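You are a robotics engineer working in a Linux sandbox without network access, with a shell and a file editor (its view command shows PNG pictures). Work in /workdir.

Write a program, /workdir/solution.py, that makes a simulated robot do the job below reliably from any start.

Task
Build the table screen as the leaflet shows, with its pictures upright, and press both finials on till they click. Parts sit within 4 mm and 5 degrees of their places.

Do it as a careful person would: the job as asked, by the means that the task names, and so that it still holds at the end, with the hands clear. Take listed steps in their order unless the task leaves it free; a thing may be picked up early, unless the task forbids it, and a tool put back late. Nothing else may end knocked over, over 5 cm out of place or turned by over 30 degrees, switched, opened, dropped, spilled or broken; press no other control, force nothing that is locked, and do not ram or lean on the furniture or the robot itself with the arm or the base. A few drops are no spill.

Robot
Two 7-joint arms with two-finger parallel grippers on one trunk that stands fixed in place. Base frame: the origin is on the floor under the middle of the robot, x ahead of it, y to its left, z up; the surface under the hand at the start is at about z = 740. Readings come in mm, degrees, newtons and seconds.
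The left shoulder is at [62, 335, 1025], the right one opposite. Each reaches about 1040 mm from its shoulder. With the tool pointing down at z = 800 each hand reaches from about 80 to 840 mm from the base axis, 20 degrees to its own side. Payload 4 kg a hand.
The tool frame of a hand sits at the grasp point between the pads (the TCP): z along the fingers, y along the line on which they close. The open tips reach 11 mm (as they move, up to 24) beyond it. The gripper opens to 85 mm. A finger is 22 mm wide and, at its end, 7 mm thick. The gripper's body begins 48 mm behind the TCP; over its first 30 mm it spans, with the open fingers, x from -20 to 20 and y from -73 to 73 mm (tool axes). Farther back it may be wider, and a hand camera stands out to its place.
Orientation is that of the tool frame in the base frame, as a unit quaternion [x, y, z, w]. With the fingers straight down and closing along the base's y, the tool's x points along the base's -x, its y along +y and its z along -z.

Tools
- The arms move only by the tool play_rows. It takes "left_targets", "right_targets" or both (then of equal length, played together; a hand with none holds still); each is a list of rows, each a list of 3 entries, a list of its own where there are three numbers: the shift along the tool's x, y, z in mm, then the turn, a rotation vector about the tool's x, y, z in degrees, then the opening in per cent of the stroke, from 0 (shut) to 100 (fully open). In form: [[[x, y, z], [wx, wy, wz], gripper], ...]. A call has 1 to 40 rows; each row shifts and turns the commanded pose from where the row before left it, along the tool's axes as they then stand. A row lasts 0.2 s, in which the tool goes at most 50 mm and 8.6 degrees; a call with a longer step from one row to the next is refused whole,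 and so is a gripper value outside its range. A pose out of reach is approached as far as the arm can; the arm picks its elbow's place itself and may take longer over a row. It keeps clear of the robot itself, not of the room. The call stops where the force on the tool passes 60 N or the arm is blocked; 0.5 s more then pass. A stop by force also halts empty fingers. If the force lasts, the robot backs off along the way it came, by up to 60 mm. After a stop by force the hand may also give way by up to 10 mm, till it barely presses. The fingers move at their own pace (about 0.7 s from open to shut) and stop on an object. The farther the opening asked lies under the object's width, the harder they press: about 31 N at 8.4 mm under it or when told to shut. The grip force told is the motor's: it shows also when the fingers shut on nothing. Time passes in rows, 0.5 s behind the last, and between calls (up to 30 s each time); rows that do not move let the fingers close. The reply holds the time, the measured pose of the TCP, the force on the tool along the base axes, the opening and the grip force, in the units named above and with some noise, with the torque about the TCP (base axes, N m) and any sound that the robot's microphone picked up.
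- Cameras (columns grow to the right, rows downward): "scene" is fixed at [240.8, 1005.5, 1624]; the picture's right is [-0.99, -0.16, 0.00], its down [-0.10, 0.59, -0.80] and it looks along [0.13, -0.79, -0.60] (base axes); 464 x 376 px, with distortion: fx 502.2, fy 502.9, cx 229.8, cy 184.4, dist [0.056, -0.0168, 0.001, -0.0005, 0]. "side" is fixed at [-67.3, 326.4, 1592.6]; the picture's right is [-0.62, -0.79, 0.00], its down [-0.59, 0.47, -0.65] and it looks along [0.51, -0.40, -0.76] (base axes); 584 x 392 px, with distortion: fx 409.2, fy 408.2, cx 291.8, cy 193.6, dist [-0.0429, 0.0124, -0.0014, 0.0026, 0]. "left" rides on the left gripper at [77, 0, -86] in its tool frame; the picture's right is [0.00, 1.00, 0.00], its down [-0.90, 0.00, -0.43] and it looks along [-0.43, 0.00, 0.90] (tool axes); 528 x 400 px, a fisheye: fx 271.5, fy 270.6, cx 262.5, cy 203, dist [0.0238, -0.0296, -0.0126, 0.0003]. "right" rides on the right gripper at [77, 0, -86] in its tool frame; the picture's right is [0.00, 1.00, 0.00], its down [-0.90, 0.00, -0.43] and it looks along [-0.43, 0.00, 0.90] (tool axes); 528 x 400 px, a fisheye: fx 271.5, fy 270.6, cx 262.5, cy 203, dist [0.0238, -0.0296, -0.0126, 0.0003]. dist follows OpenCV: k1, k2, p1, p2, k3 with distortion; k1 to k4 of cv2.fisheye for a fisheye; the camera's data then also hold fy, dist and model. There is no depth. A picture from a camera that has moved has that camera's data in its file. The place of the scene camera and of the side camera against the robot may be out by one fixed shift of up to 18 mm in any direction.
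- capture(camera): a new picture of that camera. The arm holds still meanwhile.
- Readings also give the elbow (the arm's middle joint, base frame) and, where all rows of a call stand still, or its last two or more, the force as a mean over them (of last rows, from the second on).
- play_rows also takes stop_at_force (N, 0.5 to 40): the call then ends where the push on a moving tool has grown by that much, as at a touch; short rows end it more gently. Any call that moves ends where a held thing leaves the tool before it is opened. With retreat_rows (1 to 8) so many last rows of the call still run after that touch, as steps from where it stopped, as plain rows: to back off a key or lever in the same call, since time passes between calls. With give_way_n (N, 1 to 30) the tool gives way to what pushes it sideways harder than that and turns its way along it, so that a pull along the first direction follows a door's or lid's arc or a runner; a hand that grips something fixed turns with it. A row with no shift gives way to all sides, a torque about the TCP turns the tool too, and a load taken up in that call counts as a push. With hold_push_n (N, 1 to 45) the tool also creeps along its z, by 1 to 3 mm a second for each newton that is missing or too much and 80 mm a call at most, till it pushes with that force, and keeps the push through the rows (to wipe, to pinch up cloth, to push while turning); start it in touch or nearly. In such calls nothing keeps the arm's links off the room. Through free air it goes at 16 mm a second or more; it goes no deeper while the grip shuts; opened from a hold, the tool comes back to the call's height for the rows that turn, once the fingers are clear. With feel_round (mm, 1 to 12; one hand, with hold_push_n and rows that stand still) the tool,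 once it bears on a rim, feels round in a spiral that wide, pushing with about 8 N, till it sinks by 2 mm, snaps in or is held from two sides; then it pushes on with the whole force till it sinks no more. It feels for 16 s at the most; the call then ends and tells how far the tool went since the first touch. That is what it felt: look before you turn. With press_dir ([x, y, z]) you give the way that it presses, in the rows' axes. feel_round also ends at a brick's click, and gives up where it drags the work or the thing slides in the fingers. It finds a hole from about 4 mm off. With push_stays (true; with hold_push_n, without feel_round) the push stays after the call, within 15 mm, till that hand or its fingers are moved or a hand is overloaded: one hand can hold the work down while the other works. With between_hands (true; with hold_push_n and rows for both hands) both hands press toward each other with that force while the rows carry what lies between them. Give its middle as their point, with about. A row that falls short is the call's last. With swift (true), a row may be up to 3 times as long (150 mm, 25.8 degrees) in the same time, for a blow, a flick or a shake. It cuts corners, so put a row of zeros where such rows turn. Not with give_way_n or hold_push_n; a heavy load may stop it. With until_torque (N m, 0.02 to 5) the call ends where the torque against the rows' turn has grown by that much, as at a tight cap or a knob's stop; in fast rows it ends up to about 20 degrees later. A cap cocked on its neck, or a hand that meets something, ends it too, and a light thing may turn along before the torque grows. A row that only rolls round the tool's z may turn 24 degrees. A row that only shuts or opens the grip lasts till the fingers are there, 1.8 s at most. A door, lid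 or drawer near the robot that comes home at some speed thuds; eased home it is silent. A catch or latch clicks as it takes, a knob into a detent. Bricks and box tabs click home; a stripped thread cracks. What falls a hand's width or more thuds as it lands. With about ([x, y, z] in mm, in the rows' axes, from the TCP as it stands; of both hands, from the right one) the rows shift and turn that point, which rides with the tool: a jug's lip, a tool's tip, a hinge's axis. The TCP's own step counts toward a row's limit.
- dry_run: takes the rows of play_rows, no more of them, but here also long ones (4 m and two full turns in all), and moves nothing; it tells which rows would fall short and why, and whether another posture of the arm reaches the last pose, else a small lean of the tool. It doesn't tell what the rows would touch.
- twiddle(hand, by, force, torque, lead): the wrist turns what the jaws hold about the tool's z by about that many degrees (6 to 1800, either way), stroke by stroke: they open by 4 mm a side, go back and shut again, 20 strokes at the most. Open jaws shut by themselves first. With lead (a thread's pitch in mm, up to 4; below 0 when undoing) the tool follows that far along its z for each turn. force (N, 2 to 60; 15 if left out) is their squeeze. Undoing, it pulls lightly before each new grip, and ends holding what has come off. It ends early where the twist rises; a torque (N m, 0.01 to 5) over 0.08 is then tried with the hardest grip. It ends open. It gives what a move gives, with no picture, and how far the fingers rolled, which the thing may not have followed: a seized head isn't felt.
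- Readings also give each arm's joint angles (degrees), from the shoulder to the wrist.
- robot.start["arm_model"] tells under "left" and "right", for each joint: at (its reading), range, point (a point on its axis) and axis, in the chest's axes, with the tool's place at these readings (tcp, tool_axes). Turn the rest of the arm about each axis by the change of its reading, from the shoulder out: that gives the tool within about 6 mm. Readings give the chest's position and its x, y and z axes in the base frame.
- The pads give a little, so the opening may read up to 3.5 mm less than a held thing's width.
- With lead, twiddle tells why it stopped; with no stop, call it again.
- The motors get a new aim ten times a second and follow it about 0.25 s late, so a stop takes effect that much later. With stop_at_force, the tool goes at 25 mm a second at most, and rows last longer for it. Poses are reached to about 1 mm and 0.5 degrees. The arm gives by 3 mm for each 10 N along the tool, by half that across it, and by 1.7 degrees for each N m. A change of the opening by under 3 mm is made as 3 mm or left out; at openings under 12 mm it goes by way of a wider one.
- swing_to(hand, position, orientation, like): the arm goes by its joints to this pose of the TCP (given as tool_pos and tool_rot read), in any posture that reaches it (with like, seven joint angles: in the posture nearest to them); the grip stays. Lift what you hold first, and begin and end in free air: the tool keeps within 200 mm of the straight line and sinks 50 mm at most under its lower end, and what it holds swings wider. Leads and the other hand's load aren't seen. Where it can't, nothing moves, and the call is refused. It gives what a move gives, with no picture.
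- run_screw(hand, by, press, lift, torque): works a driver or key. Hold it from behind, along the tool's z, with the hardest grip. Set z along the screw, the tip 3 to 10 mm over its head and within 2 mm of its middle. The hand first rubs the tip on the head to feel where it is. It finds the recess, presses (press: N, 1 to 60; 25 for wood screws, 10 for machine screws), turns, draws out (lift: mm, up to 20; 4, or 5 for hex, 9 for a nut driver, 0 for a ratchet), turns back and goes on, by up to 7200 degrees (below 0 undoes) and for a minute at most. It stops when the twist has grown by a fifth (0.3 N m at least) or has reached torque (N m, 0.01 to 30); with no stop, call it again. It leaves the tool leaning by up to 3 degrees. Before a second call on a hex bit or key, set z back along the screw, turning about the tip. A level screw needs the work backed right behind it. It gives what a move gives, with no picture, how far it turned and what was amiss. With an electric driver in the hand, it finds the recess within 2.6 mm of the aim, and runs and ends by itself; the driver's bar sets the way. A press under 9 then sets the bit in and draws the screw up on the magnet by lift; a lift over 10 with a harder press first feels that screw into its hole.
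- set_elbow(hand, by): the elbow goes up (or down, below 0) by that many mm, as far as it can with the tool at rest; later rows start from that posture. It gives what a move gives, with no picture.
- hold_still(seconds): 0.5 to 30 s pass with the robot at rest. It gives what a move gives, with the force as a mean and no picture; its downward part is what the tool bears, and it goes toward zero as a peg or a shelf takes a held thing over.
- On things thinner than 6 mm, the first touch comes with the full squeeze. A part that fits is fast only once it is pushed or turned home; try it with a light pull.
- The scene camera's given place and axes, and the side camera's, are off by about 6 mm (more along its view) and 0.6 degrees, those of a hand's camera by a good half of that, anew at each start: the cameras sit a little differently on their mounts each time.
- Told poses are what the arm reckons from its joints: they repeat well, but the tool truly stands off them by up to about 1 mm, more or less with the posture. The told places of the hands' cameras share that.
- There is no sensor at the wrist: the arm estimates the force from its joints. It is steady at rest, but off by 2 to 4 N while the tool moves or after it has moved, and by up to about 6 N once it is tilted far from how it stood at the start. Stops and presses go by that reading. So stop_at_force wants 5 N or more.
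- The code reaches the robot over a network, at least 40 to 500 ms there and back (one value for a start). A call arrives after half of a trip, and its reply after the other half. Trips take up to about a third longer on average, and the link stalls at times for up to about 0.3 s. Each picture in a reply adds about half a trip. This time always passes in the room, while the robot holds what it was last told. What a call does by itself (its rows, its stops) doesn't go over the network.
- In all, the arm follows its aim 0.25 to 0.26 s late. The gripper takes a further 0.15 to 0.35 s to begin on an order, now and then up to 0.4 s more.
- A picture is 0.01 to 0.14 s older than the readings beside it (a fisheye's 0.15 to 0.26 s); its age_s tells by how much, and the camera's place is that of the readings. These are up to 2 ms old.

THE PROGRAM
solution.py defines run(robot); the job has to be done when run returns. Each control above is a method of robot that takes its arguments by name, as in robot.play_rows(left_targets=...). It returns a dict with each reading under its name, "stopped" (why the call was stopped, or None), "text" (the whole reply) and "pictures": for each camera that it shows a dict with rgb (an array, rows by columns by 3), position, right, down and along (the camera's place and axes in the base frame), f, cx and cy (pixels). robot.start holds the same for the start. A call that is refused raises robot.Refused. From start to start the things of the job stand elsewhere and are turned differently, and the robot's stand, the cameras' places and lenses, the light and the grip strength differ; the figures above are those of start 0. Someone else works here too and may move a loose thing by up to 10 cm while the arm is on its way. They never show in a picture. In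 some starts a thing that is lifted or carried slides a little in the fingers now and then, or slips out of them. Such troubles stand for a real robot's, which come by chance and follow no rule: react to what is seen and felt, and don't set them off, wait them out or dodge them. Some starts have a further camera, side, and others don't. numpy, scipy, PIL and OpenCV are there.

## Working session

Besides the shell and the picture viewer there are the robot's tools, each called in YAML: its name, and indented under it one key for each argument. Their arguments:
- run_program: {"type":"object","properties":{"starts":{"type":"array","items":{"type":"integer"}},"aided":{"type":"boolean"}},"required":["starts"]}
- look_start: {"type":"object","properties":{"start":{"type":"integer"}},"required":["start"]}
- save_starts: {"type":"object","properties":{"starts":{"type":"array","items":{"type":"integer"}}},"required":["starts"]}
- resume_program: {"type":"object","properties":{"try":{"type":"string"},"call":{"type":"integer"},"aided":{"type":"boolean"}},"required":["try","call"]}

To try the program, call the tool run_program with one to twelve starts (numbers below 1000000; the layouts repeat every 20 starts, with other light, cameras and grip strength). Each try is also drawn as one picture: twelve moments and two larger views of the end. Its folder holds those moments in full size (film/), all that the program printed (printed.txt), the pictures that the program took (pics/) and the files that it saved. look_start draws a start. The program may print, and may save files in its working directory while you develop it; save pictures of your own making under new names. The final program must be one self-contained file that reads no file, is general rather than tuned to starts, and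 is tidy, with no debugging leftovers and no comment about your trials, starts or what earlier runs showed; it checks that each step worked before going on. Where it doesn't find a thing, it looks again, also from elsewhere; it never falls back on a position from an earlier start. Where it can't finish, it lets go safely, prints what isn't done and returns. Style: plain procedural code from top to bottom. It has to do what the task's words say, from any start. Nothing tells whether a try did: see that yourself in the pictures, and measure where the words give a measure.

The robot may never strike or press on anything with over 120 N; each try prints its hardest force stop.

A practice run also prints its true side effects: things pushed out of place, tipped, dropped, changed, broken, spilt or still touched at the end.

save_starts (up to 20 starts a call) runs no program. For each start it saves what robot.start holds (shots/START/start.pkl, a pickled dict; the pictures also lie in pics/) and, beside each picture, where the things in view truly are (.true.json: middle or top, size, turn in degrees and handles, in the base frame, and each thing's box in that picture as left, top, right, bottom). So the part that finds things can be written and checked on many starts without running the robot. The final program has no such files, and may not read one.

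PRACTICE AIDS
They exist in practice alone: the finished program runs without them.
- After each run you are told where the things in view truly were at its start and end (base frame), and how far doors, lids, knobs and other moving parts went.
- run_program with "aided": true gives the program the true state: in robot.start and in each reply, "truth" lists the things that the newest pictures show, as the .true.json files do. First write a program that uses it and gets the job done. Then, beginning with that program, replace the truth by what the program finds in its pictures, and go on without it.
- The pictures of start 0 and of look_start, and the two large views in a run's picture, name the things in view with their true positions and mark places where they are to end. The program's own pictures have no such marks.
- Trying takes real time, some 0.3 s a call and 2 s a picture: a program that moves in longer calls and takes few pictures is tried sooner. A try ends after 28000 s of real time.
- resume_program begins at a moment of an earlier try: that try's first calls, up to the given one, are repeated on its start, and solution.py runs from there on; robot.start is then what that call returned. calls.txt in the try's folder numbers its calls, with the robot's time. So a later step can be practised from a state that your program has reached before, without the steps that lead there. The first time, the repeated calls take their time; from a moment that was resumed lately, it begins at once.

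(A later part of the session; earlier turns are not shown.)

View /workdir/v/a.png

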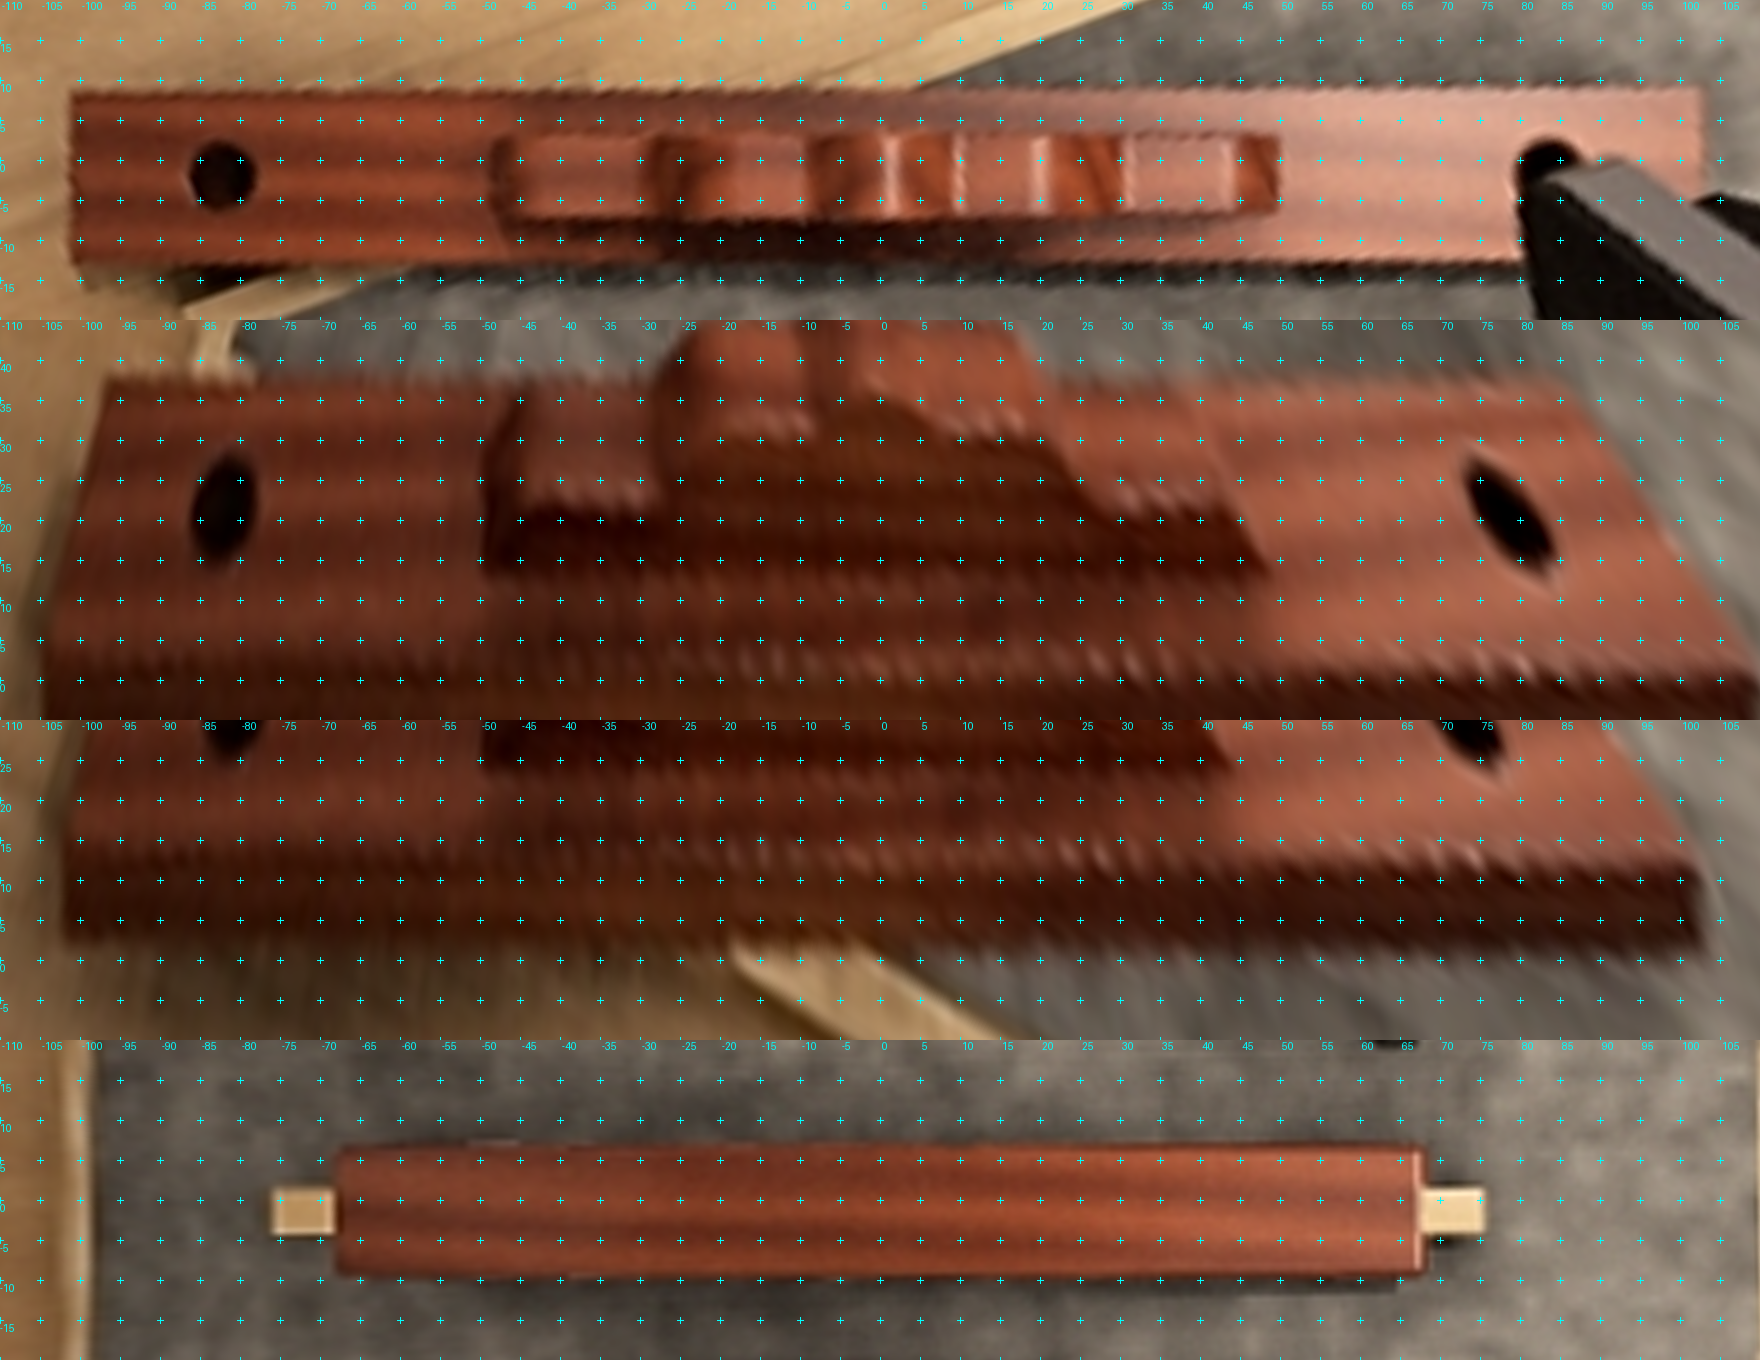

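View /workdir/v/b.png

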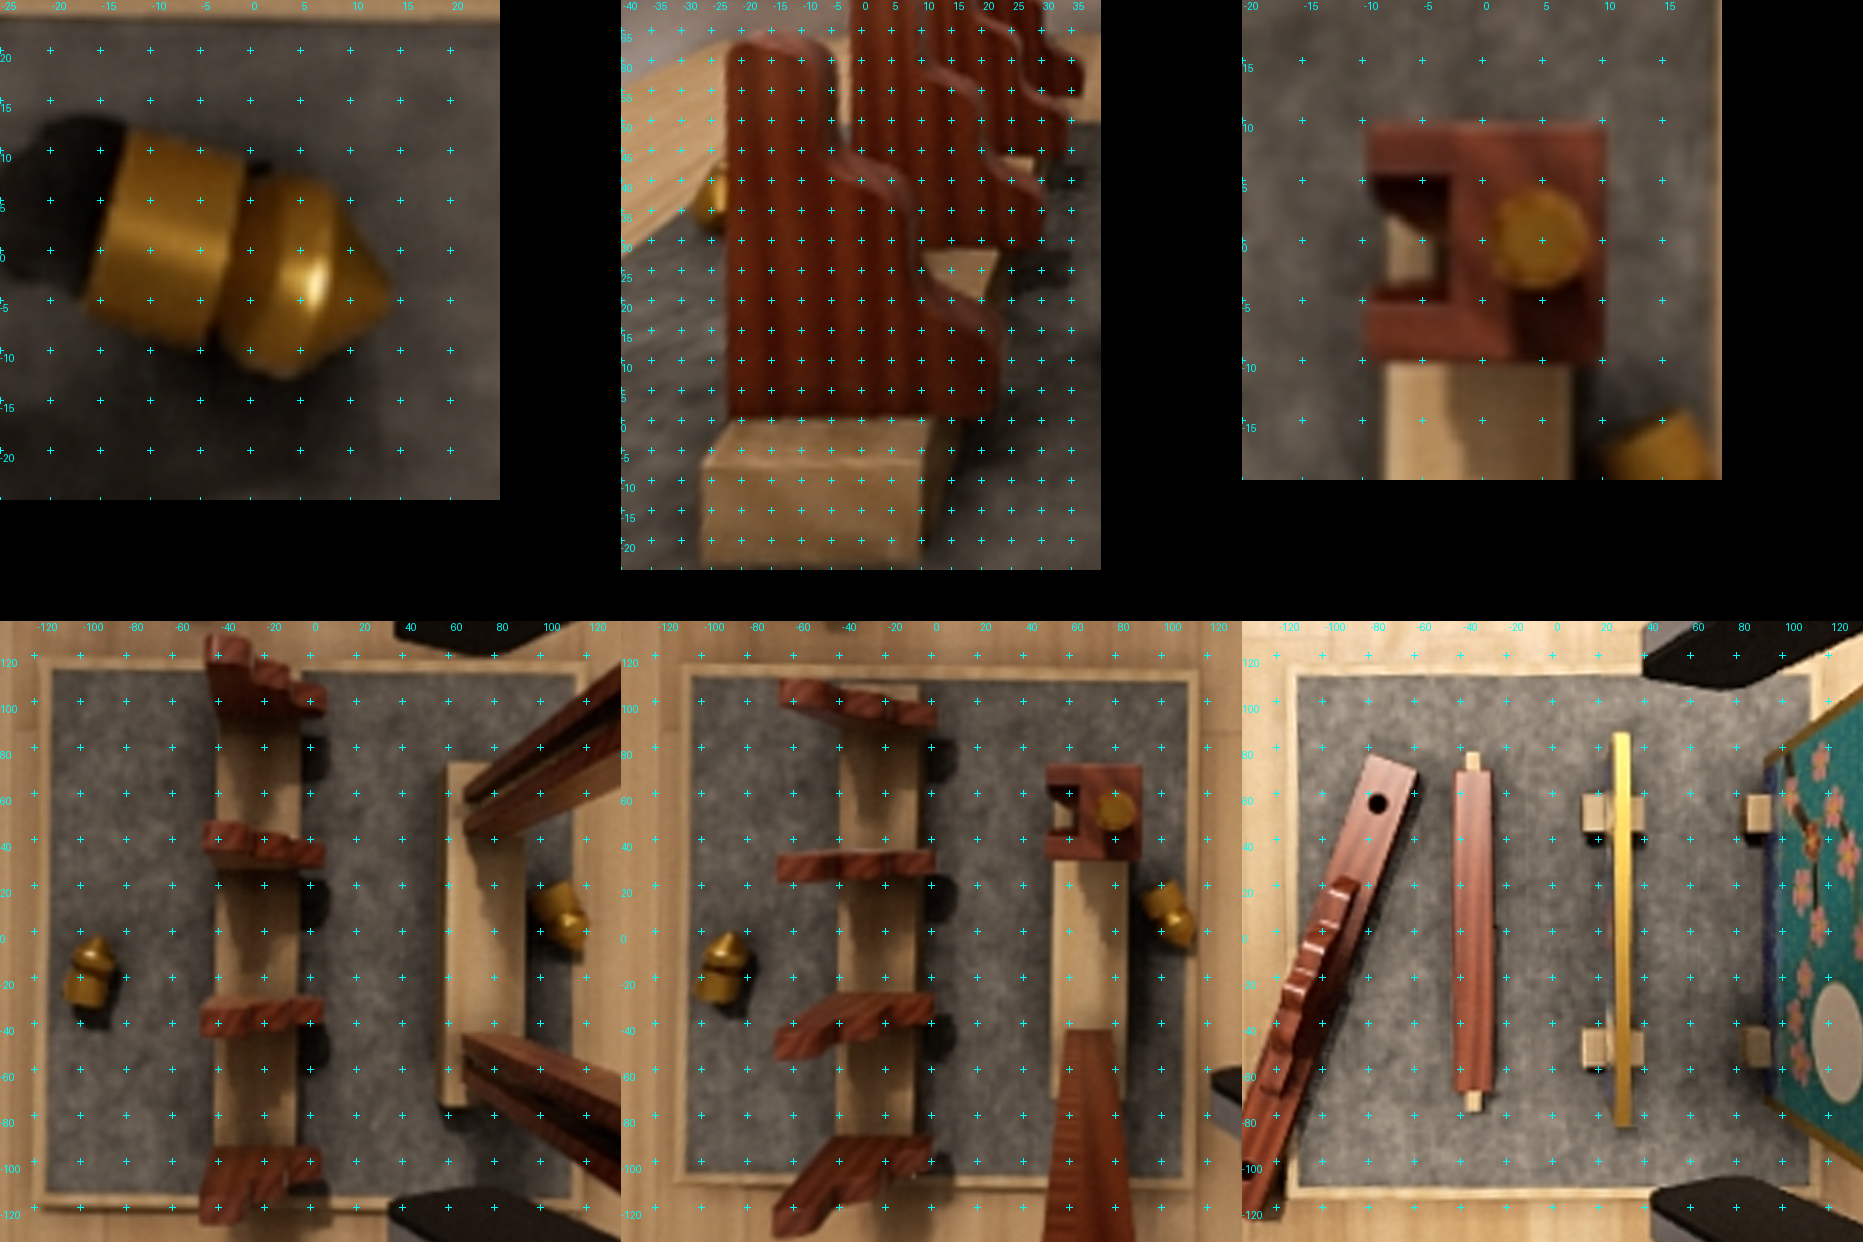

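```bash
mkdir -p /workdir/src; cd /workdir; cat > src/a_shapes.py <<'E'
"""Builds the table screen: base, braces, posts, narrow panel, middle rail, plum panel, top rail, finials.

Everything is found by fitting solid models to the hand cameras' pictures. One hand carries a part while
the other watches it from the side. Lengths are in mm, angles in degrees, poses are 4 x 4 matrices.
"""
import cv2
import numpy as np
from scipy.spatial import ConvexHull
from scipy.spatial.transform import Rotation

TABLE = 740.0
BOARD = 9.0
HANDS = ("left", "right")
OTHER = {"left": "right", "right": "left"}
UP = np.array([0.0, 0.0, 1.0])


# ---------------------------------------------------------------- poses

def shift(x=0.0, y=0.0, z=0.0):
    pose = np.eye(4)
    pose[:3, 3] = x, y, z
    return pose


def nudge(step):
    """The pose of a shift (first three numbers) and a rotation vector (last three)."""
    pose = shift(*step[:3])
    pose[:3, :3] = cv2.Rodrigues(np.radians(np.asarray(step[3:], float)))[0]
    return pose


def turn(x=0.0, y=0.0, z=0.0):
    return nudge([0, 0, 0, x, y, z])


def inverse(pose):
    return np.linalg.inv(pose)


def carry(pose, points):
    return points @ pose[:3, :3].T + pose[:3, 3]


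def step_between(first, second):
    """Shift and rotation vector from one pose to another, in the first one's axes."""
    change = inverse(first) @ second
    return np.r_[change[:3, 3], Rotation.from_matrix(change[:3, :3]).as_rotvec(degrees=True)]


def gap(first, second):
    """Distance and angle between two poses."""
    step = step_between(first, second)
    return np.linalg.norm(step[:3]), np.linalg.norm(step[3:])


def heading(vector):
    return np.degrees(np.arctan2(vector[1], vector[0]))


def unit(vectors):
    return vectors / (np.linalg.norm(vectors, axis=-1, keepdims=True) + 1e-12)


# ---------------------------------------------------------------- shapes

NOTHING, WOOD, PALE, BRASS, DARK, FELT, ENAMEL, PAPER, ROBOT = range(9)


def solid(corners, stuff):
    """A convex solid with its face planes and its edges."""
    corners = np.array(corners, float)
    hull = ConvexHull(corners)
    edges = set()
    for face, neighbours in enumerate(hull.neighbors):
        for across, neighbour in enumerate(neighbours):
            if hull.equations[face, :3] @ hull.equations[neighbour, :3] < 0.999:
                edges.add(tuple(sorted(np.delete(hull.simplices[face], across))))
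    planes = np.unique(hull.equations.round(5), axis=0)
    return {"corners": corners, "planes": planes, "edges": sorted(edges), "stuff": stuff}


def box(xs, ys, zs, stuff):
    return solid([(x, y, z) for x in xs for y in ys for z in zs], stuff)


def about(middle, half):
    return middle - half, middle + half


def slab(outline, half, stuff):
    return solid([(x, y, z) for x, z in outline for y in (-half, half)], stuff)


def lathed(profile, stuff, x=0.0, sides=16):
    angles = np.arange(sides) * 2 * np.pi / sides
    return solid([(x + r * np.cos(a), r * np.sin(a), z) for r, z in profile for a in angles], stuff)


def shape(solids, spacing=4.0):
    """A union of solids, with points along all their edges."""
    points, tangents = [], []
    for one in solids:
        for first, second in one["edges"]:
            start, run = one["corners"][first], one["corners"][second] - one["corners"][first]
            count = max(1, round(np.linalg.norm(run) / spacing))
            points += [start + run * (i + 0.5) / count for i in range(count)]
            tangents += [unit(run)] * count
    corners = np.vstack([one["corners"] for one in solids])
    middle = (corners.min(0) + corners.max(0)) / 2
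    return {"solids": solids, "points": np.array(points), "tangents": np.array(tangents), "corners": corners,
            "middle": middle, "radius": np.linalg.norm(corners - middle, axis=1).max()}


def mirrored(outline):
    return outline + [(-x, z) for x, z in outline]


def panel(height):
    return shape([box((-76, 76), (-3, 3), (0, height), BRASS),
                  box((-72, 72), (-3.05, 3.05), (3, height - 3), ENAMEL)])


def board(fittings):
    return shape([box((-120, 120), (-120, 120), (0, BOARD - 0.1), PALE),
                  box((-115, 115), (-115, 115), (1, BOARD), FELT)] + fittings, 10.0)


SIDES = (-1, 1)
SHAPES = {
    "base": shape(
        [box((-65, 65), (-15, 15), (8, 32.8), WOOD)]
        + [box(about(80 * s, 16), (-62, 62), (0, 33), WOOD) for s in SIDES]
        + [box(about(80 * s, 6.3), (-6.3, 6.3), (32, 33.05), DARK) for s in SIDES]
        + [box(about(80 * s, 3.25), about(28.5 * t, 8.3), (32, 33.05), DARK) for s in SIDES for t in SIDES]),
    "brace": shape([
        slab([(-18, 0), (26, 0), (27, 8), (25.5, 13), (12, 20.5), (-18, 20.5)], 5, WOOD),
        slab([(-18, 20), (12.3, 20), (12, 33), (9.5, 37.5), (-2, 44), (-18, 44)], 5, WOOD),
        slab([(-18, 43), (-2, 43), (-2, 57), (-5, 61), (-15, 63), (-18, 60.5)], 5, WOOD),
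        box((-8, 8), (-3, 3), (-13.7, 1), PALE)], 3.0),
    "post": shape([
        box((-10, 3), (-10, 10), (0, 160), WOOD), box((2, 10), (-10, -3.5), (0, 160), WOOD),
        box((2, 10), (3.5, 10), (0, 160), WOOD), box((-6, 6), (-6, 6), (-19.7, 0), PALE),
        lathed([(3, 159), (3, 181.5), (2.2, 182.5)], BRASS, -3, 12)]),
    "narrow panel": panel(40),
    "middle rail": shape([box((-68, 68), (-8.5, 8.5), (0, 14), WOOD), box((-76, 76), (-2.9, 2.9), (0.1, 13.9), PALE)]),
    "plum panel": panel(104),
    "top rail": shape(
        [box((-103, 103), (-11, 11), (0, 12), WOOD), slab(mirrored([(49, 11), (45, 21)]), 5, WOOD),
         slab(mirrored([(29.5, 20.5), (19, 30)]), 5, WOOD), slab(mirrored([(10, 29.5), (1, 36)]), 5, WOOD)]
        + [lathed([(4.2, -0.05), (4.2, 12.05)], DARK, 83 * s, 12) for s in SIDES]),
    "finial": shape([lathed([(9, 0), (9, 12)], BRASS),
                     lathed([(6.3, 12), (8.9, 16.5), (9, 19), (7.5, 22), (0.6, 29)], BRASS)], 2.0),
    "post board": board([box((-41, -5), (-108, 108), (5, 25), PALE), box((53, 86), (-70, 70), (5, 30), PALE)]),
    "panel board": board([box(about(x, 13.5), about(50 * s, 8), (5, 23), PALE) for x in (25, 95) for s in SIDES]),
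    "leaflet": shape([slab([(-96.5, 0), (96.5, 265), (96.5, 0)], 210, PAPER)], 12.0),
    "table": shape([box((230, 1100), (-800, 900), (-30, 0), PALE)], 2000.0),
}


def tip_reach(width):
    """How far the fingertips stand beyond the TCP at this opening."""
    return np.sqrt(57.15 ** 2 - (width / 2 - 5) ** 2) - 32.6


def hand_shape(width):
    """The gripper at this opening, with its camera and the wrist, in the tool frame. The pads come first."""
    half, tip = width / 2, tip_reach(width)
    pads = [box((-11, 11), (s * half, s * (half + 6.5)), (tip - 37.5, tip), ROBOT) for s in SIDES]
    backs = [box((-8, 8), (s * (half + 6), s * (half + 13.5)), (tip - 42, tip - 6), ROBOT) for s in SIDES]
    links = [solid([(x * t, y * s, z) for t in SIDES for x, y, z in
                    [(14, half + 0.5, tip - 39), (14, half + 14, tip - 38), (15, half + 32, tip - 46),
                     (19, half + 33, tip - 58), (15, 67, tip - 88), (15, 62, -97), (20, 6, -83)]], ROBOT)
             for s in SIDES]
    body = [box((-20, 20), (-36, 36), (-103, -48), ROBOT), box((-55, -30), (-12, 12), (-123, -83), ROBOT),
            lathed([(38, -101), (38, -200), (48, -290), (48, -355)], ROBOT, sides=12),
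            box((30, 80), (-47, 47), (-176, -138), ROBOT)]
    camera = slab([(89, -83), (99, -107), (76, -118), (36, -127), (36, -116), (65, -94)], 14, ROBOT)
    return shape(pads + backs + links + body + [camera], 6.0)


def thing(kind, pose):
    return {"kind": kind, "shape": SHAPES[kind], "pose": pose}


def middle_of(item):
    return carry(item["pose"], item["shape"]["middle"])


def depth_in(item, points):
    """Signed distance of points from an item, below zero inside; too small rather than too large."""
    local = carry(inverse(item["pose"]), points)
    distance = np.linalg.norm(local - item["shape"]["middle"], axis=1) - item["shape"]["radius"]
    near = distance < 60
    if near.any():
        distance[near] = np.min([(local[near] @ one["planes"][:, :3].T + one["planes"][:, 3]).max(1)
                                 for one in item["shape"]["solids"]], axis=0)
    return distance


def cast(origin, rays, items):
    """For each ray: the distance to the first item hit, its stuff there and its number in the list."""
    distance = np.full(len(rays), 1e9)
    stuff, owner = np.full(len(rays), NOTHING), np.full(len(rays), -1)
    for number, item in enumerate(items):
        start, ways = carry(inverse(item["pose"]), origin), rays @ item["pose"][:3, :3]
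        towards = item["shape"]["middle"] - start
        near = np.flatnonzero(towards @ towards - (ways @ towards) ** 2 < item["shape"]["radius"] ** 2)
        for one in item["shape"]["solids"] if len(near) else []:
            slope = one["planes"][:, :3] @ ways[near].T + 1e-12
            crossing = -(one["planes"][:, :3] @ start + one["planes"][:, 3])[:, None] / slope
            enter = np.where(slope < 0, crossing, -1e9).max(0)
            leave = np.where(slope > 0, crossing, 1e9).min(0)
            hit = (enter < leave) & (enter > 25) & (enter < distance[near])
            distance[near[hit]], stuff[near[hit]], owner[near[hit]] = enter[hit], one["stuff"], number
    return distance, stuff, owner

E
cat > src/b_vision.py <<'E'

# ---------------------------------------------------------------- pictures

# Usual brightness, redness and yellowness of each stuff, in units of how much these vary.
LOOKS = np.array([[0, 0, 0], [-2.2, 4.5, 0], [0, 0, 0], [-0.8, -2.0, 4.0], [-5.5, 1.0, -1.5], [-1.7, 0, -1.8],
                  [-2.2, -3.5, -2.5], [0.3, 0, -1.8], [-4.5, 0, -2.0]])


def make_view(picture, hand, tool, width):
    axes = Rotation.from_matrix(np.array([picture["right"], picture["down"], picture["along"]]).T)
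    told = shift(*picture["position"])
    told[:3, :3] = axes.as_matrix()
    rgb = np.asarray(picture["rgb"], np.float32)
    red, green, blue = np.log(cv2.GaussianBlur(rgb, (0, 0), 0.8) + 10).transpose(2, 0, 1)
    looks = np.dstack([(red + green + blue) / 3 / 0.4, (red - green - 0.6 * (green - blue)) / 0.1,
                       (green - blue) / 0.13])
    return {"hand": hand, "told": told, "pose": told, "rgb": rgb, "looks": looks,
            "gripper": {"kind": "hand", "shape": hand_shape(width), "pose": tool},
            "focus": np.array([picture["f"], picture["fy"]]), "centre": np.array([picture["cx"], picture["cy"]]),
            "lens": np.array(picture["dist"])}


def to_pixels(view, points):
    """Pixels of points given in the camera's own axes."""
    across = np.hypot(points[..., 0], points[..., 1]) + 1e-9
    angle = np.minimum(np.arctan2(across, points[..., 2]), 1.25)
    bent = angle * np.polyval(np.r_[view["lens"][::-1], 1.0], angle ** 2)
    return points[..., :2] * (bent / across)[..., None] * view["focus"] + view["centre"]


def project(view, points):
    return to_pixels(view, carry(inverse(view["pose"]), points))


def in_picture(view, pixels):
    size = np.array(view["rgb"].shape[1::-1])
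    return ((pixels > 4) & (pixels < size - 5)).all(-1) & (
        np.linalg.norm((pixels - view["centre"]) / view["focus"], axis=-1) < 0.93)


def sample(image, pixels):
    pixels = pixels.astype(np.float32)
    return cv2.remap(image, pixels[..., 0], pixels[..., 1], cv2.INTER_CUBIC, borderMode=cv2.BORDER_REPLICATE)


def outline(view, item, others):
    """The item's edge points that should show in this view, and the change of looks across each."""
    form, eye = item["shape"], view["pose"][:3, 3]
    points = carry(item["pose"], form["points"])
    rays, far = unit(points - eye), np.linalg.norm(points - eye, axis=1)
    sideways = np.cross(rays, form["tangents"] @ item["pose"][:3, :3].T)
    chosen = np.flatnonzero((np.linalg.norm(sideways, axis=1) > 0.25) & in_picture(view, project(view, points)))
    rays, far, sideways = rays[chosen], far[chosen], unit(sideways[chosen])
    items = [item] + [one for one in others + [view["gripper"]] if one is not item]
    offsets = np.array([-2.0, -0.25, 0.25, 2.0])[:, None, None] / view["focus"][0]
    distance, stuff, owner = (a.reshape(4, -1) for a in cast(eye, unit(rays + offsets * sideways).reshape(-1, 3), items))
    good = ((owner[1:3] == 0) & (abs(distance[1:3] - far) < 4)).any(0) & (distance[1:3] > far - 4).all(0)
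    good &= (stuff[0] == stuff[1]) & (stuff[2] == stuff[3]) & ~((stuff == ROBOT) & (owner != 0)).any(0)
    change = LOOKS[stuff[2]] - LOOKS[stuff[1]]
    good &= np.linalg.norm(change, axis=1) > 1
    chosen = chosen[good]
    return {"points": form["points"][chosen], "sideways": sideways[good] @ item["pose"][:3, :3],
            "change": unit(change[good])}


def find_edges(view, edges, seen_as, reach):
    """Looks across each edge point for the expected change. Gives pixels, normals and which were found."""
    points = carry(seen_as, edges["points"])
    pixels = to_pixels(view, points)
    normals = unit(to_pixels(view, points + 0.2 * edges["sideways"] @ seen_as[:3, :3].T) - pixels)
    tangents = normals[:, ::-1] * [1, -1]
    steps = np.arange(-reach - 4, reach + 4.01, 0.5)
    lines = pixels[:, None] + steps[None, :, None] * normals[:, None]
    looks, rgb = (sum(sample(image, lines + side * tangents[:, None]) for side in (-1, 0, 1)) / 3
                  for image in (view["looks"], view["rgb"]))
    level = np.einsum("nsc,nc->ns", looks, edges["change"])
    rise = level[:, 10:-6] - level[:, 6:-10]
    best = (np.minimum(rise, 2.5 + 0.15 * rise) * (1 - 0.35 * (steps[8:-8] / (reach + 1)) ** 2)).argmax(1)
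    rows = np.arange(len(best))
    found = rise[rows, best] > 0.55
    best = best + 8
    contrast = unit(rgb[rows, best + 4] - rgb[rows, best - 4])
    level = np.einsum("nsc,nc->ns", rgb, contrast)
    window = best[:, None] + np.arange(-4, 5)
    slope = level[rows[:, None], window + 2] - level[rows[:, None], window - 2]
    peak = slope[:, 1:-1].argmax(1) + 1
    before, top, after = (slope[rows, peak + k] for k in (-1, 0, 1))
    fraction = np.clip(0.5 * (after - before) / np.maximum(2 * top - before - after, 1e-3), -0.5, 0.5)
    offset = steps[best] + 0.5 * (peak - 4 + fraction)
    return pixels + offset[:, None] * normals, normals, found, offset


def adjust(pairs, seen_as, spread, reaches, start=None):
    """Finds the numbers for which the edges of all (view, outline) pairs meet those in the pictures.

    seen_as(numbers) gives each pair's pose in its camera; spread tells how far each number may be from zero.
    Also gives, for each pair, how many edge points are met and how many there are."""
    numbers = np.zeros(len(spread)) if start is None else start.copy()
    used = [i for i, (_, edges) in enumerate(pairs) if len(edges["points"])]
    for reach in reaches:
        poses = np.array(seen_as(numbers))
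        slopes = np.array([np.array(seen_as(numbers + 1e-3 * e)) - poses for e in np.eye(len(spread))]) / 1e-3
        matrix, errors = [np.zeros((0, len(spread)))], [np.zeros(0)]
        for i in used:
            view, edges = pairs[i]
            _, normals, found, offset = find_edges(view, edges, poses[i], reach)
            points = carry(poses[i], edges["points"])
            pixels = to_pixels(view, points)
            pull = np.stack([((to_pixels(view, points + 0.01 * e) - pixels) * normals).sum(1) / 0.01
                             for e in np.eye(3)], axis=1)
            lever = pull[:, :, None] * np.c_[edges["points"], np.ones(len(points))][:, None, :]
            matrix.append((lever.reshape(-1, 12) @ slopes[:, i, :3].reshape(-1, 12).T)[found])
            errors.append(offset[found])
        matrix, errors = np.vstack(matrix), np.concatenate(errors)
        change = np.zeros(len(spread))
        for scale in np.maximum(reach * np.array([0.8, 0.5, 0.3, 0.25]), 0.5):
            weights = 1 / (1 + ((errors - matrix @ change) / scale) ** 2) / max(1.0, scale) ** 2
            change = np.linalg.solve((matrix.T * weights) @ matrix + np.diag(1 / spread ** 2),
                                     (matrix.T * weights) @ errors - numbers / spread ** 2)
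        numbers = numbers + change
    poses, tally = seen_as(numbers), np.zeros((len(pairs), 2))
    for i in used:
        _, _, found, offset = find_edges(*pairs[i], poses[i], 2)
        tally[i] = (found * np.clip(2 - abs(offset) / 0.7, 0, 1)).sum(), len(found)
    return numbers, tally

E
cat > tools/dbg.py <<'E'
import sys,glob,pickle,types,time,os
import numpy as np
from PIL import Image,ImageDraw
np.set_printoptions(precision=2,suppress=True,linewidth=200)
def source():
    return ''.join(open(f).read() for f in sorted(glob.glob('/workdir/src/[a-z]_*.py')))
def module():
    m=types.ModuleType('sol'); open('/tmp/sol_src.py','w').write(source()); exec(compile(source(),'/tmp/sol_src.py','exec'),m.__dict__); return m
def draw(m,view,items,others,scale=2,crop=None,margin=25,gain=1.0):
    im=Image.fromarray(np.clip(view['rgb']*gain,0,255).astype(np.uint8)); im=im.resize((im.width*scale,im.height*scale),Image.BICUBIC); d=ImageDraw.Draw(im); allp=[]
    for it in items:
        e=m.outline(view,it,others)
        if not len(e['points']): continue
        T=m.inverse(view['pose'])@it['pose']; q,n,f,off=m.find_edges(view,e,T,2); p=m.to_pixels(view,m.carry(T,e['points'])); allp.append(p)
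        for a,ok,o in zip((p+.5)*scale,f,off):
            c=(0,255,0) if ok and abs(o)<.8 else (255,255,0) if ok else (255,0,255); d.rectangle([a[0]-.5,a[1]-.5,a[0]+.5,a[1]+.5],fill=c)
    if crop is True and allp:
        p=np.vstack(allp); crop=(max(0,p[:,0].min()-margin),max(0,p[:,1].min()-margin),min(528,p[:,0].max()+margin),min(400,p[:,1].max()+margin))
    if crop and crop is not True: im=im.crop([int(c*scale) for c in crop])
    return im.rotate(180)
def pack(ims,out='/workdir/v/a.png',width=1800):
    x=y=h=0; pos=[]
    for im in ims:
        if x+im.width>width and x: x=0;y+=h+2;h=0
        pos.append((x,y)); x+=im.width+2; h=max(h,im.height)
    W=Image.new('RGB',(max(p[0]+i.width for p,i in zip(pos,ims)),y+h))
    for p,im in zip(pos,ims): W.paste(im,p)
    W.save(out)
def oldview(m,f,width=85.1):
    r=pickle.load(open(f,'rb')); h=list(r['pictures'])[0]; T=m.shift(*r['pose'][0]); T[:3,:3]=r['pose'][1]
    if 'read' in r: width=r['read'][h+'_gripper_width']
    v=m.make_view(r['pictures'][h],h,T,width); v['r']=r; return v
E
cat > tools/t1.py <<'E'
import sys; sys.path.insert(0,'tools')
from dbg import *
m=module(); globals().update({k:v for k,v in m.__dict__.items() if not k.startswith('__')})
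cl=nudge([-0.1,2.27,-0.83,-0.16,0.37,0.09]); cr=nudge([-2.62,1.69,1.79,0.13,-0.65,0.46])
PB=shift(433,-275,740); NB=shift(441,300,740)@turn(z=-1)
S=[thing('table',shift(z=740)),thing('post board',PB),thing('panel board',NB),thing('base',shift(389,-7,740)@turn(z=53)),thing('top rail',shift(336,278,749)@turn(z=69)),thing('middle rail',shift(406,301,749)@turn(z=89)),
 thing('narrow panel',NB@shift(25,0,9)@turn(z=90)),thing('plum panel',NB@shift(95,0,9)@turn(z=90)),thing('leaflet',shift(776,-10,740)@turn(z=19))]
S+=[thing('brace',PB@shift(-23.3,y,25)) for y in(-93,-31,31,93)]+[thing('post',PB@shift(69.5,y,30)@turn(z=180)) for y in(-50,50)]+[thing('finial',shift(340,-290,758)@turn(z=74)@turn(y=90)@shift(z=-14.5))]
d='runs/005_start0/'
V=[oldview(m,d+n+'.pkl') for n in ['base_0','base_3','base_7','pan_0','pan_1','pan_2','pan_4','pan_5','pan_8','post_0','post_2','post_3','post_4','post_6','post_9','post_10']]
for v in V: v['pose']=v['told']@(cl if v['hand']=='left' else cr)
for it in S[1:]:
    t=time.time(); p0=it['pose']; A=shift(*middle_of(it))
    x=None
    for reaches in((6,4,3),(2,2,2)):
        pairs=[(v,outline(v,it,S)) for v in V]
        x,tally=adjust(pairs,lambda x:[inverse(v['pose'])@A@nudge(x)@inverse(A)@p0 for v in V],np.array([10,10,5,3,3,10.]),reaches,x); it['pose']=A@nudge(x)@inverse(A)@p0
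    print(it['kind'],x,tally.sum(0),(tally[:,0].sum()/tally[:,1].sum()).round(2),round(time.time()-t,1))
pack([draw(m,V[i],S[1:],S,2,(40,0,490,300)) for i in(1,4,5,8,12,15)])
E
python3 tools/t1.py
```

```text
post board [ 1.02 -0.5  -1.6   0.21  0.38 -0.61] [552.59 745.  ] 0.74 0.2
panel board [ 1.18  0.7  -1.28 -0.25 -0.13  0.11] [423.8 521. ] 0.81 0.1
base [ 0.94 -0.57  0.06  0.18  0.84 -0.07] [1603.74 2540.  ] 0.63 0.3
top rail [ 1.2   0.03 -0.98 -0.1   0.09  0.29] [655.13 903.  ] 0.73 0.1
middle rail [ 0.53 -0.49 -1.87 -0.01  6.87  0.05] [359.71 509.  ] 0.71 0.1
narrow panel [ 0.74  0.35 -0.54  0.41  2.11  0.25] [435.15 699.  ] 0.62 0.1
plum panel [ 1.78  0.31 -0.93  0.09  0.62  0.28] [597.69 886.  ] 0.67 0.1
leaflet [-10.62  -3.62  12.66   1.41  -5.38  -0.91] [254.44 362.  ] 0.7 0.1
brace [-0.77 -0.3  -1.58 -0.39 -0.02 -1.73] [303.26 364.  ] 0.83 0.1
brace [-0.43  0.12 -0.86 -0.09 -0.31 -1.01] [227.47 289.  ] 0.79 0.1
brace [ 0.95 -0.01 -0.82  0.17 -0.4   0.53] [258.55 329.  ] 0.79 0.1
brace [ 1.07 -0.18 -0.47 -0.48 -0.35  0.79] [341.7 419. ] 0.82 0.1
post [ 0.75 -1.55 -0.81 -0.19 -0.21 -2.61] [479.15 601.  ] 0.8 0.1
post [ 1.5  -0.78 -0.4  -0.04 -0.04  3.29] [466.56 620.  ] 0.75 0.1
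finial [ 0.26 -0.24  0.42  2.19 -2.21  0.89] [333.4 525. ] 0.64 0.1
```

View /workdir/v/a.png

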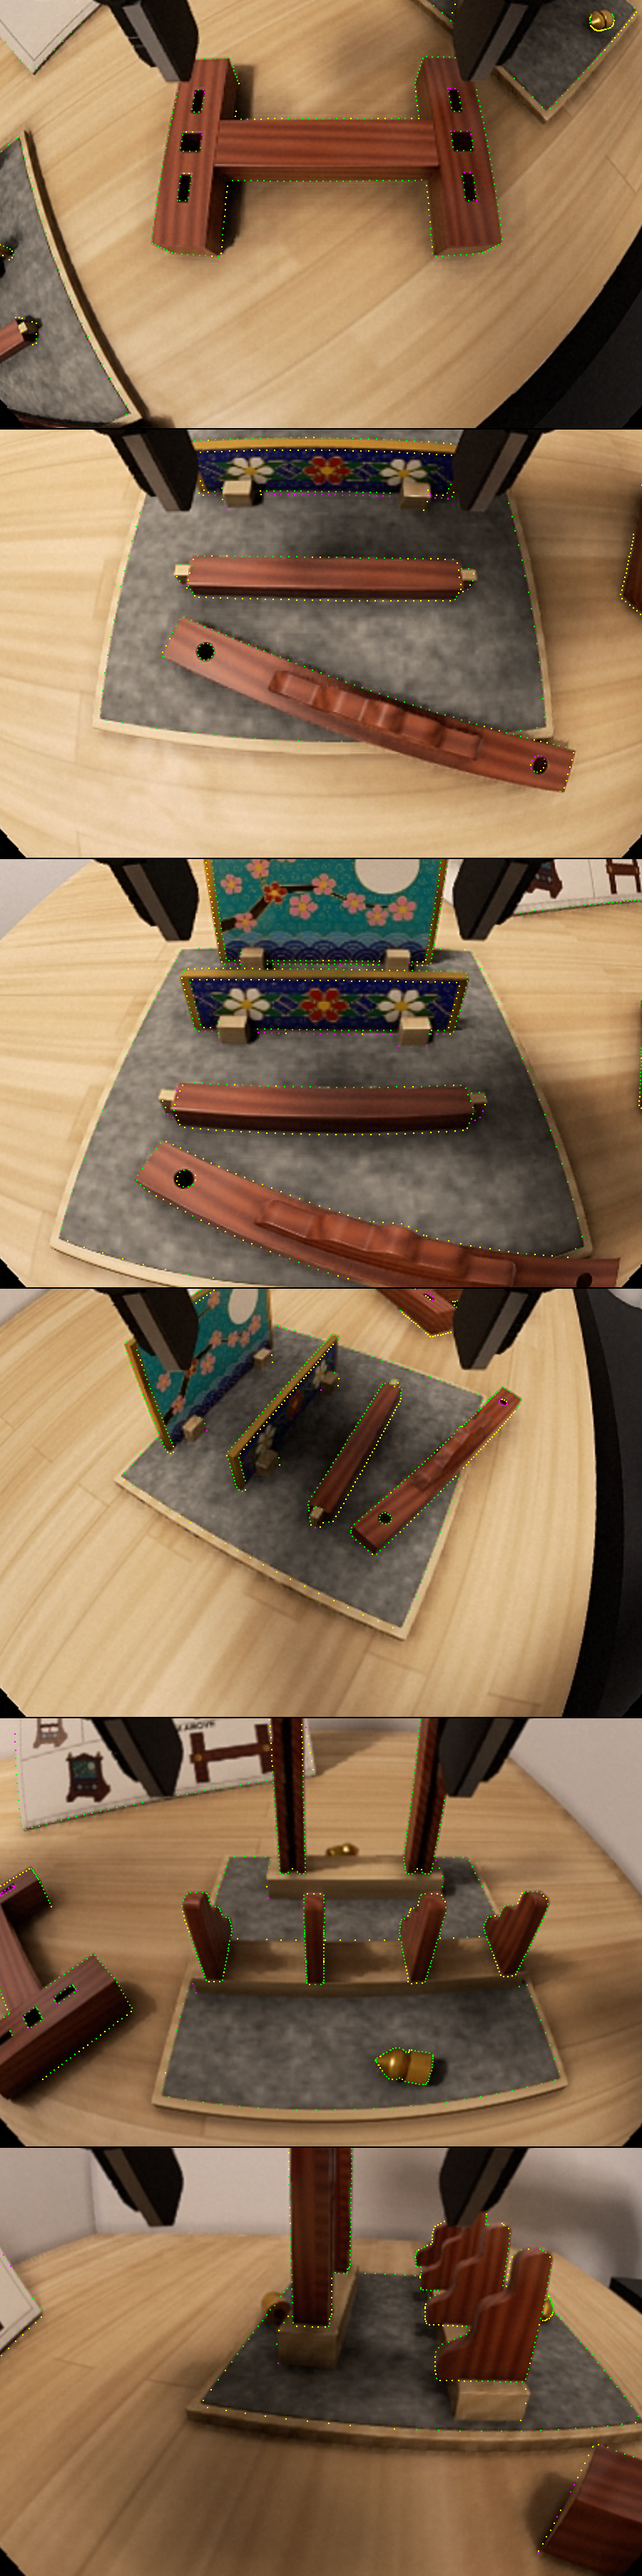

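```bash
cd /workdir; cat > tools/t2.py <<'E'
import sys; sys.path.insert(0,'tools')
from dbg import *
m=module(); globals().update({k:v for k,v in m.__dict__.items() if not k.startswith('__')})
d='runs/007_start0/'
def pads(width,dz=0,hx=11,th=6.5,dy=0):
    half,tip=width/2+dy,tip_reach(width)+dz
    return shape([solid([(x,s*y,z) for y in(half,half+th) for x,z in mirrored([(hx,tip-37),(hx,tip-2.5),(hx-.7,tip-.7),(hx-2.5,tip)])],ROBOT) for s in SIDES],1.5)
ims=[]
for h,n,k in(('left',9,'lb'),('right',7,'rb')):
    V=[oldview(m,d+f'{k}{i}.pkl') for i in range(n)]
    print(h,np.array([step_between(v['gripper']['pose'],v['told']) for v in V]).std(0),np.array([step_between(v['gripper']['pose'],v['told']) for v in V]).mean(0))
    mount=np.mean([step_between(v['gripper']['pose'],v['told']) for v in V],0); M=nudge(mount)
    for v in V: v['gripper']['pose']=v['told']@inverse(M)
    B=thing('base',shift(389,-7,740)@turn(z=53)); B0=B['pose']; T=[thing('table',shift(z=740))]
    for usef in(0,1):
      x=np.zeros(12+6*n); sp=np.r_[[4,4,4,.5,.5,.5],[5,5,.3,.05,.05,3],[.5,.5,.5,.05,.05,.05]*n]
      for reaches in((12,8,6,4),(3,2,2),(2,2)):
        for i,v in enumerate(V): v['pose']=v['told']@nudge(x[:6])
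        B['pose']=B0@nudge(x[6:12]); P={'shape':pads(85.1),'pose':V[0]['gripper']['pose']}
        far=dict(V[0],gripper=dict(V[0]['gripper'],shape=shape(V[0]['gripper']['shape']['solids'][2:])))
        pairs=[(v,outline(v,B,T)) for v in V]+[(far,outline(far,P,T))]*usef
        f=lambda x:[inverse(v['told']@nudge(x[:6])@nudge(x[12+6*i:18+6*i]))@B0@nudge(x[6:12]) for i,v in enumerate(V)]+[inverse(M@nudge(x[:6]))]*usef
        x,t=adjust(pairs,f,sp,reaches,x)
      print(x[:6],x[6:12],(t[:,0]/t[:,1]).round(2)); print('  ',x[12:].reshape(-1,6).std(0))
      far['pose']=far['told']@nudge(x[:6]); ims.append(draw(m,far,[P],T,5,(110,225,420,325)))
pack(ims)
E
python3 tools/t2.py
```

```text
left [0.61 0.45 0.07 0.08 0.07 0.03] [ 76.74  -0.13 -85.1  -19.98 -20.    88.38]
[ 0.33  2.07 -0.71 -0.19  0.23 -0.  ] [-0.15 -0.97 -0.1  -0.01 -0.07  0.15] [0.84 0.83 0.86 0.92 0.79 0.73 0.84 0.86 0.78]
   [0.15 0.17 0.07 0.01 0.01 0.01]
[ 0.48  2.19 -0.43 -0.16  0.17  0.19] [-0.14 -0.95 -0.28 -0.01 -0.07 -0.05] [0.84 0.83 0.86 0.92 0.79 0.73 0.84 0.9  0.78 0.87]
   [0.15 0.14 0.09 0.01 0.01 0.01]
right [0.71 0.78 0.24 0.09 0.05 0.03] [ 76.29   0.3  -85.86 -19.98 -19.97  88.41]
[-3.37  1.4   1.49  0.01 -0.4  -0.34] [-0.48 -1.07  0.14 -0.01 -0.02  0.41] [0.86 0.84 0.88 0.85 0.84 0.78 0.82]
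   [0.1  0.25 0.24 0.01 0.01 0.01]
[-3.83  1.21  1.58  0.01 -0.42 -0.09] [-0.66 -0.91  0.06 -0.01 -0.03  0.17] [0.85 0.84 0.87 0.85 0.84 0.78 0.82 0.89]
   [0.14 0.25 0.25 0.01 0.01 0.01]
```

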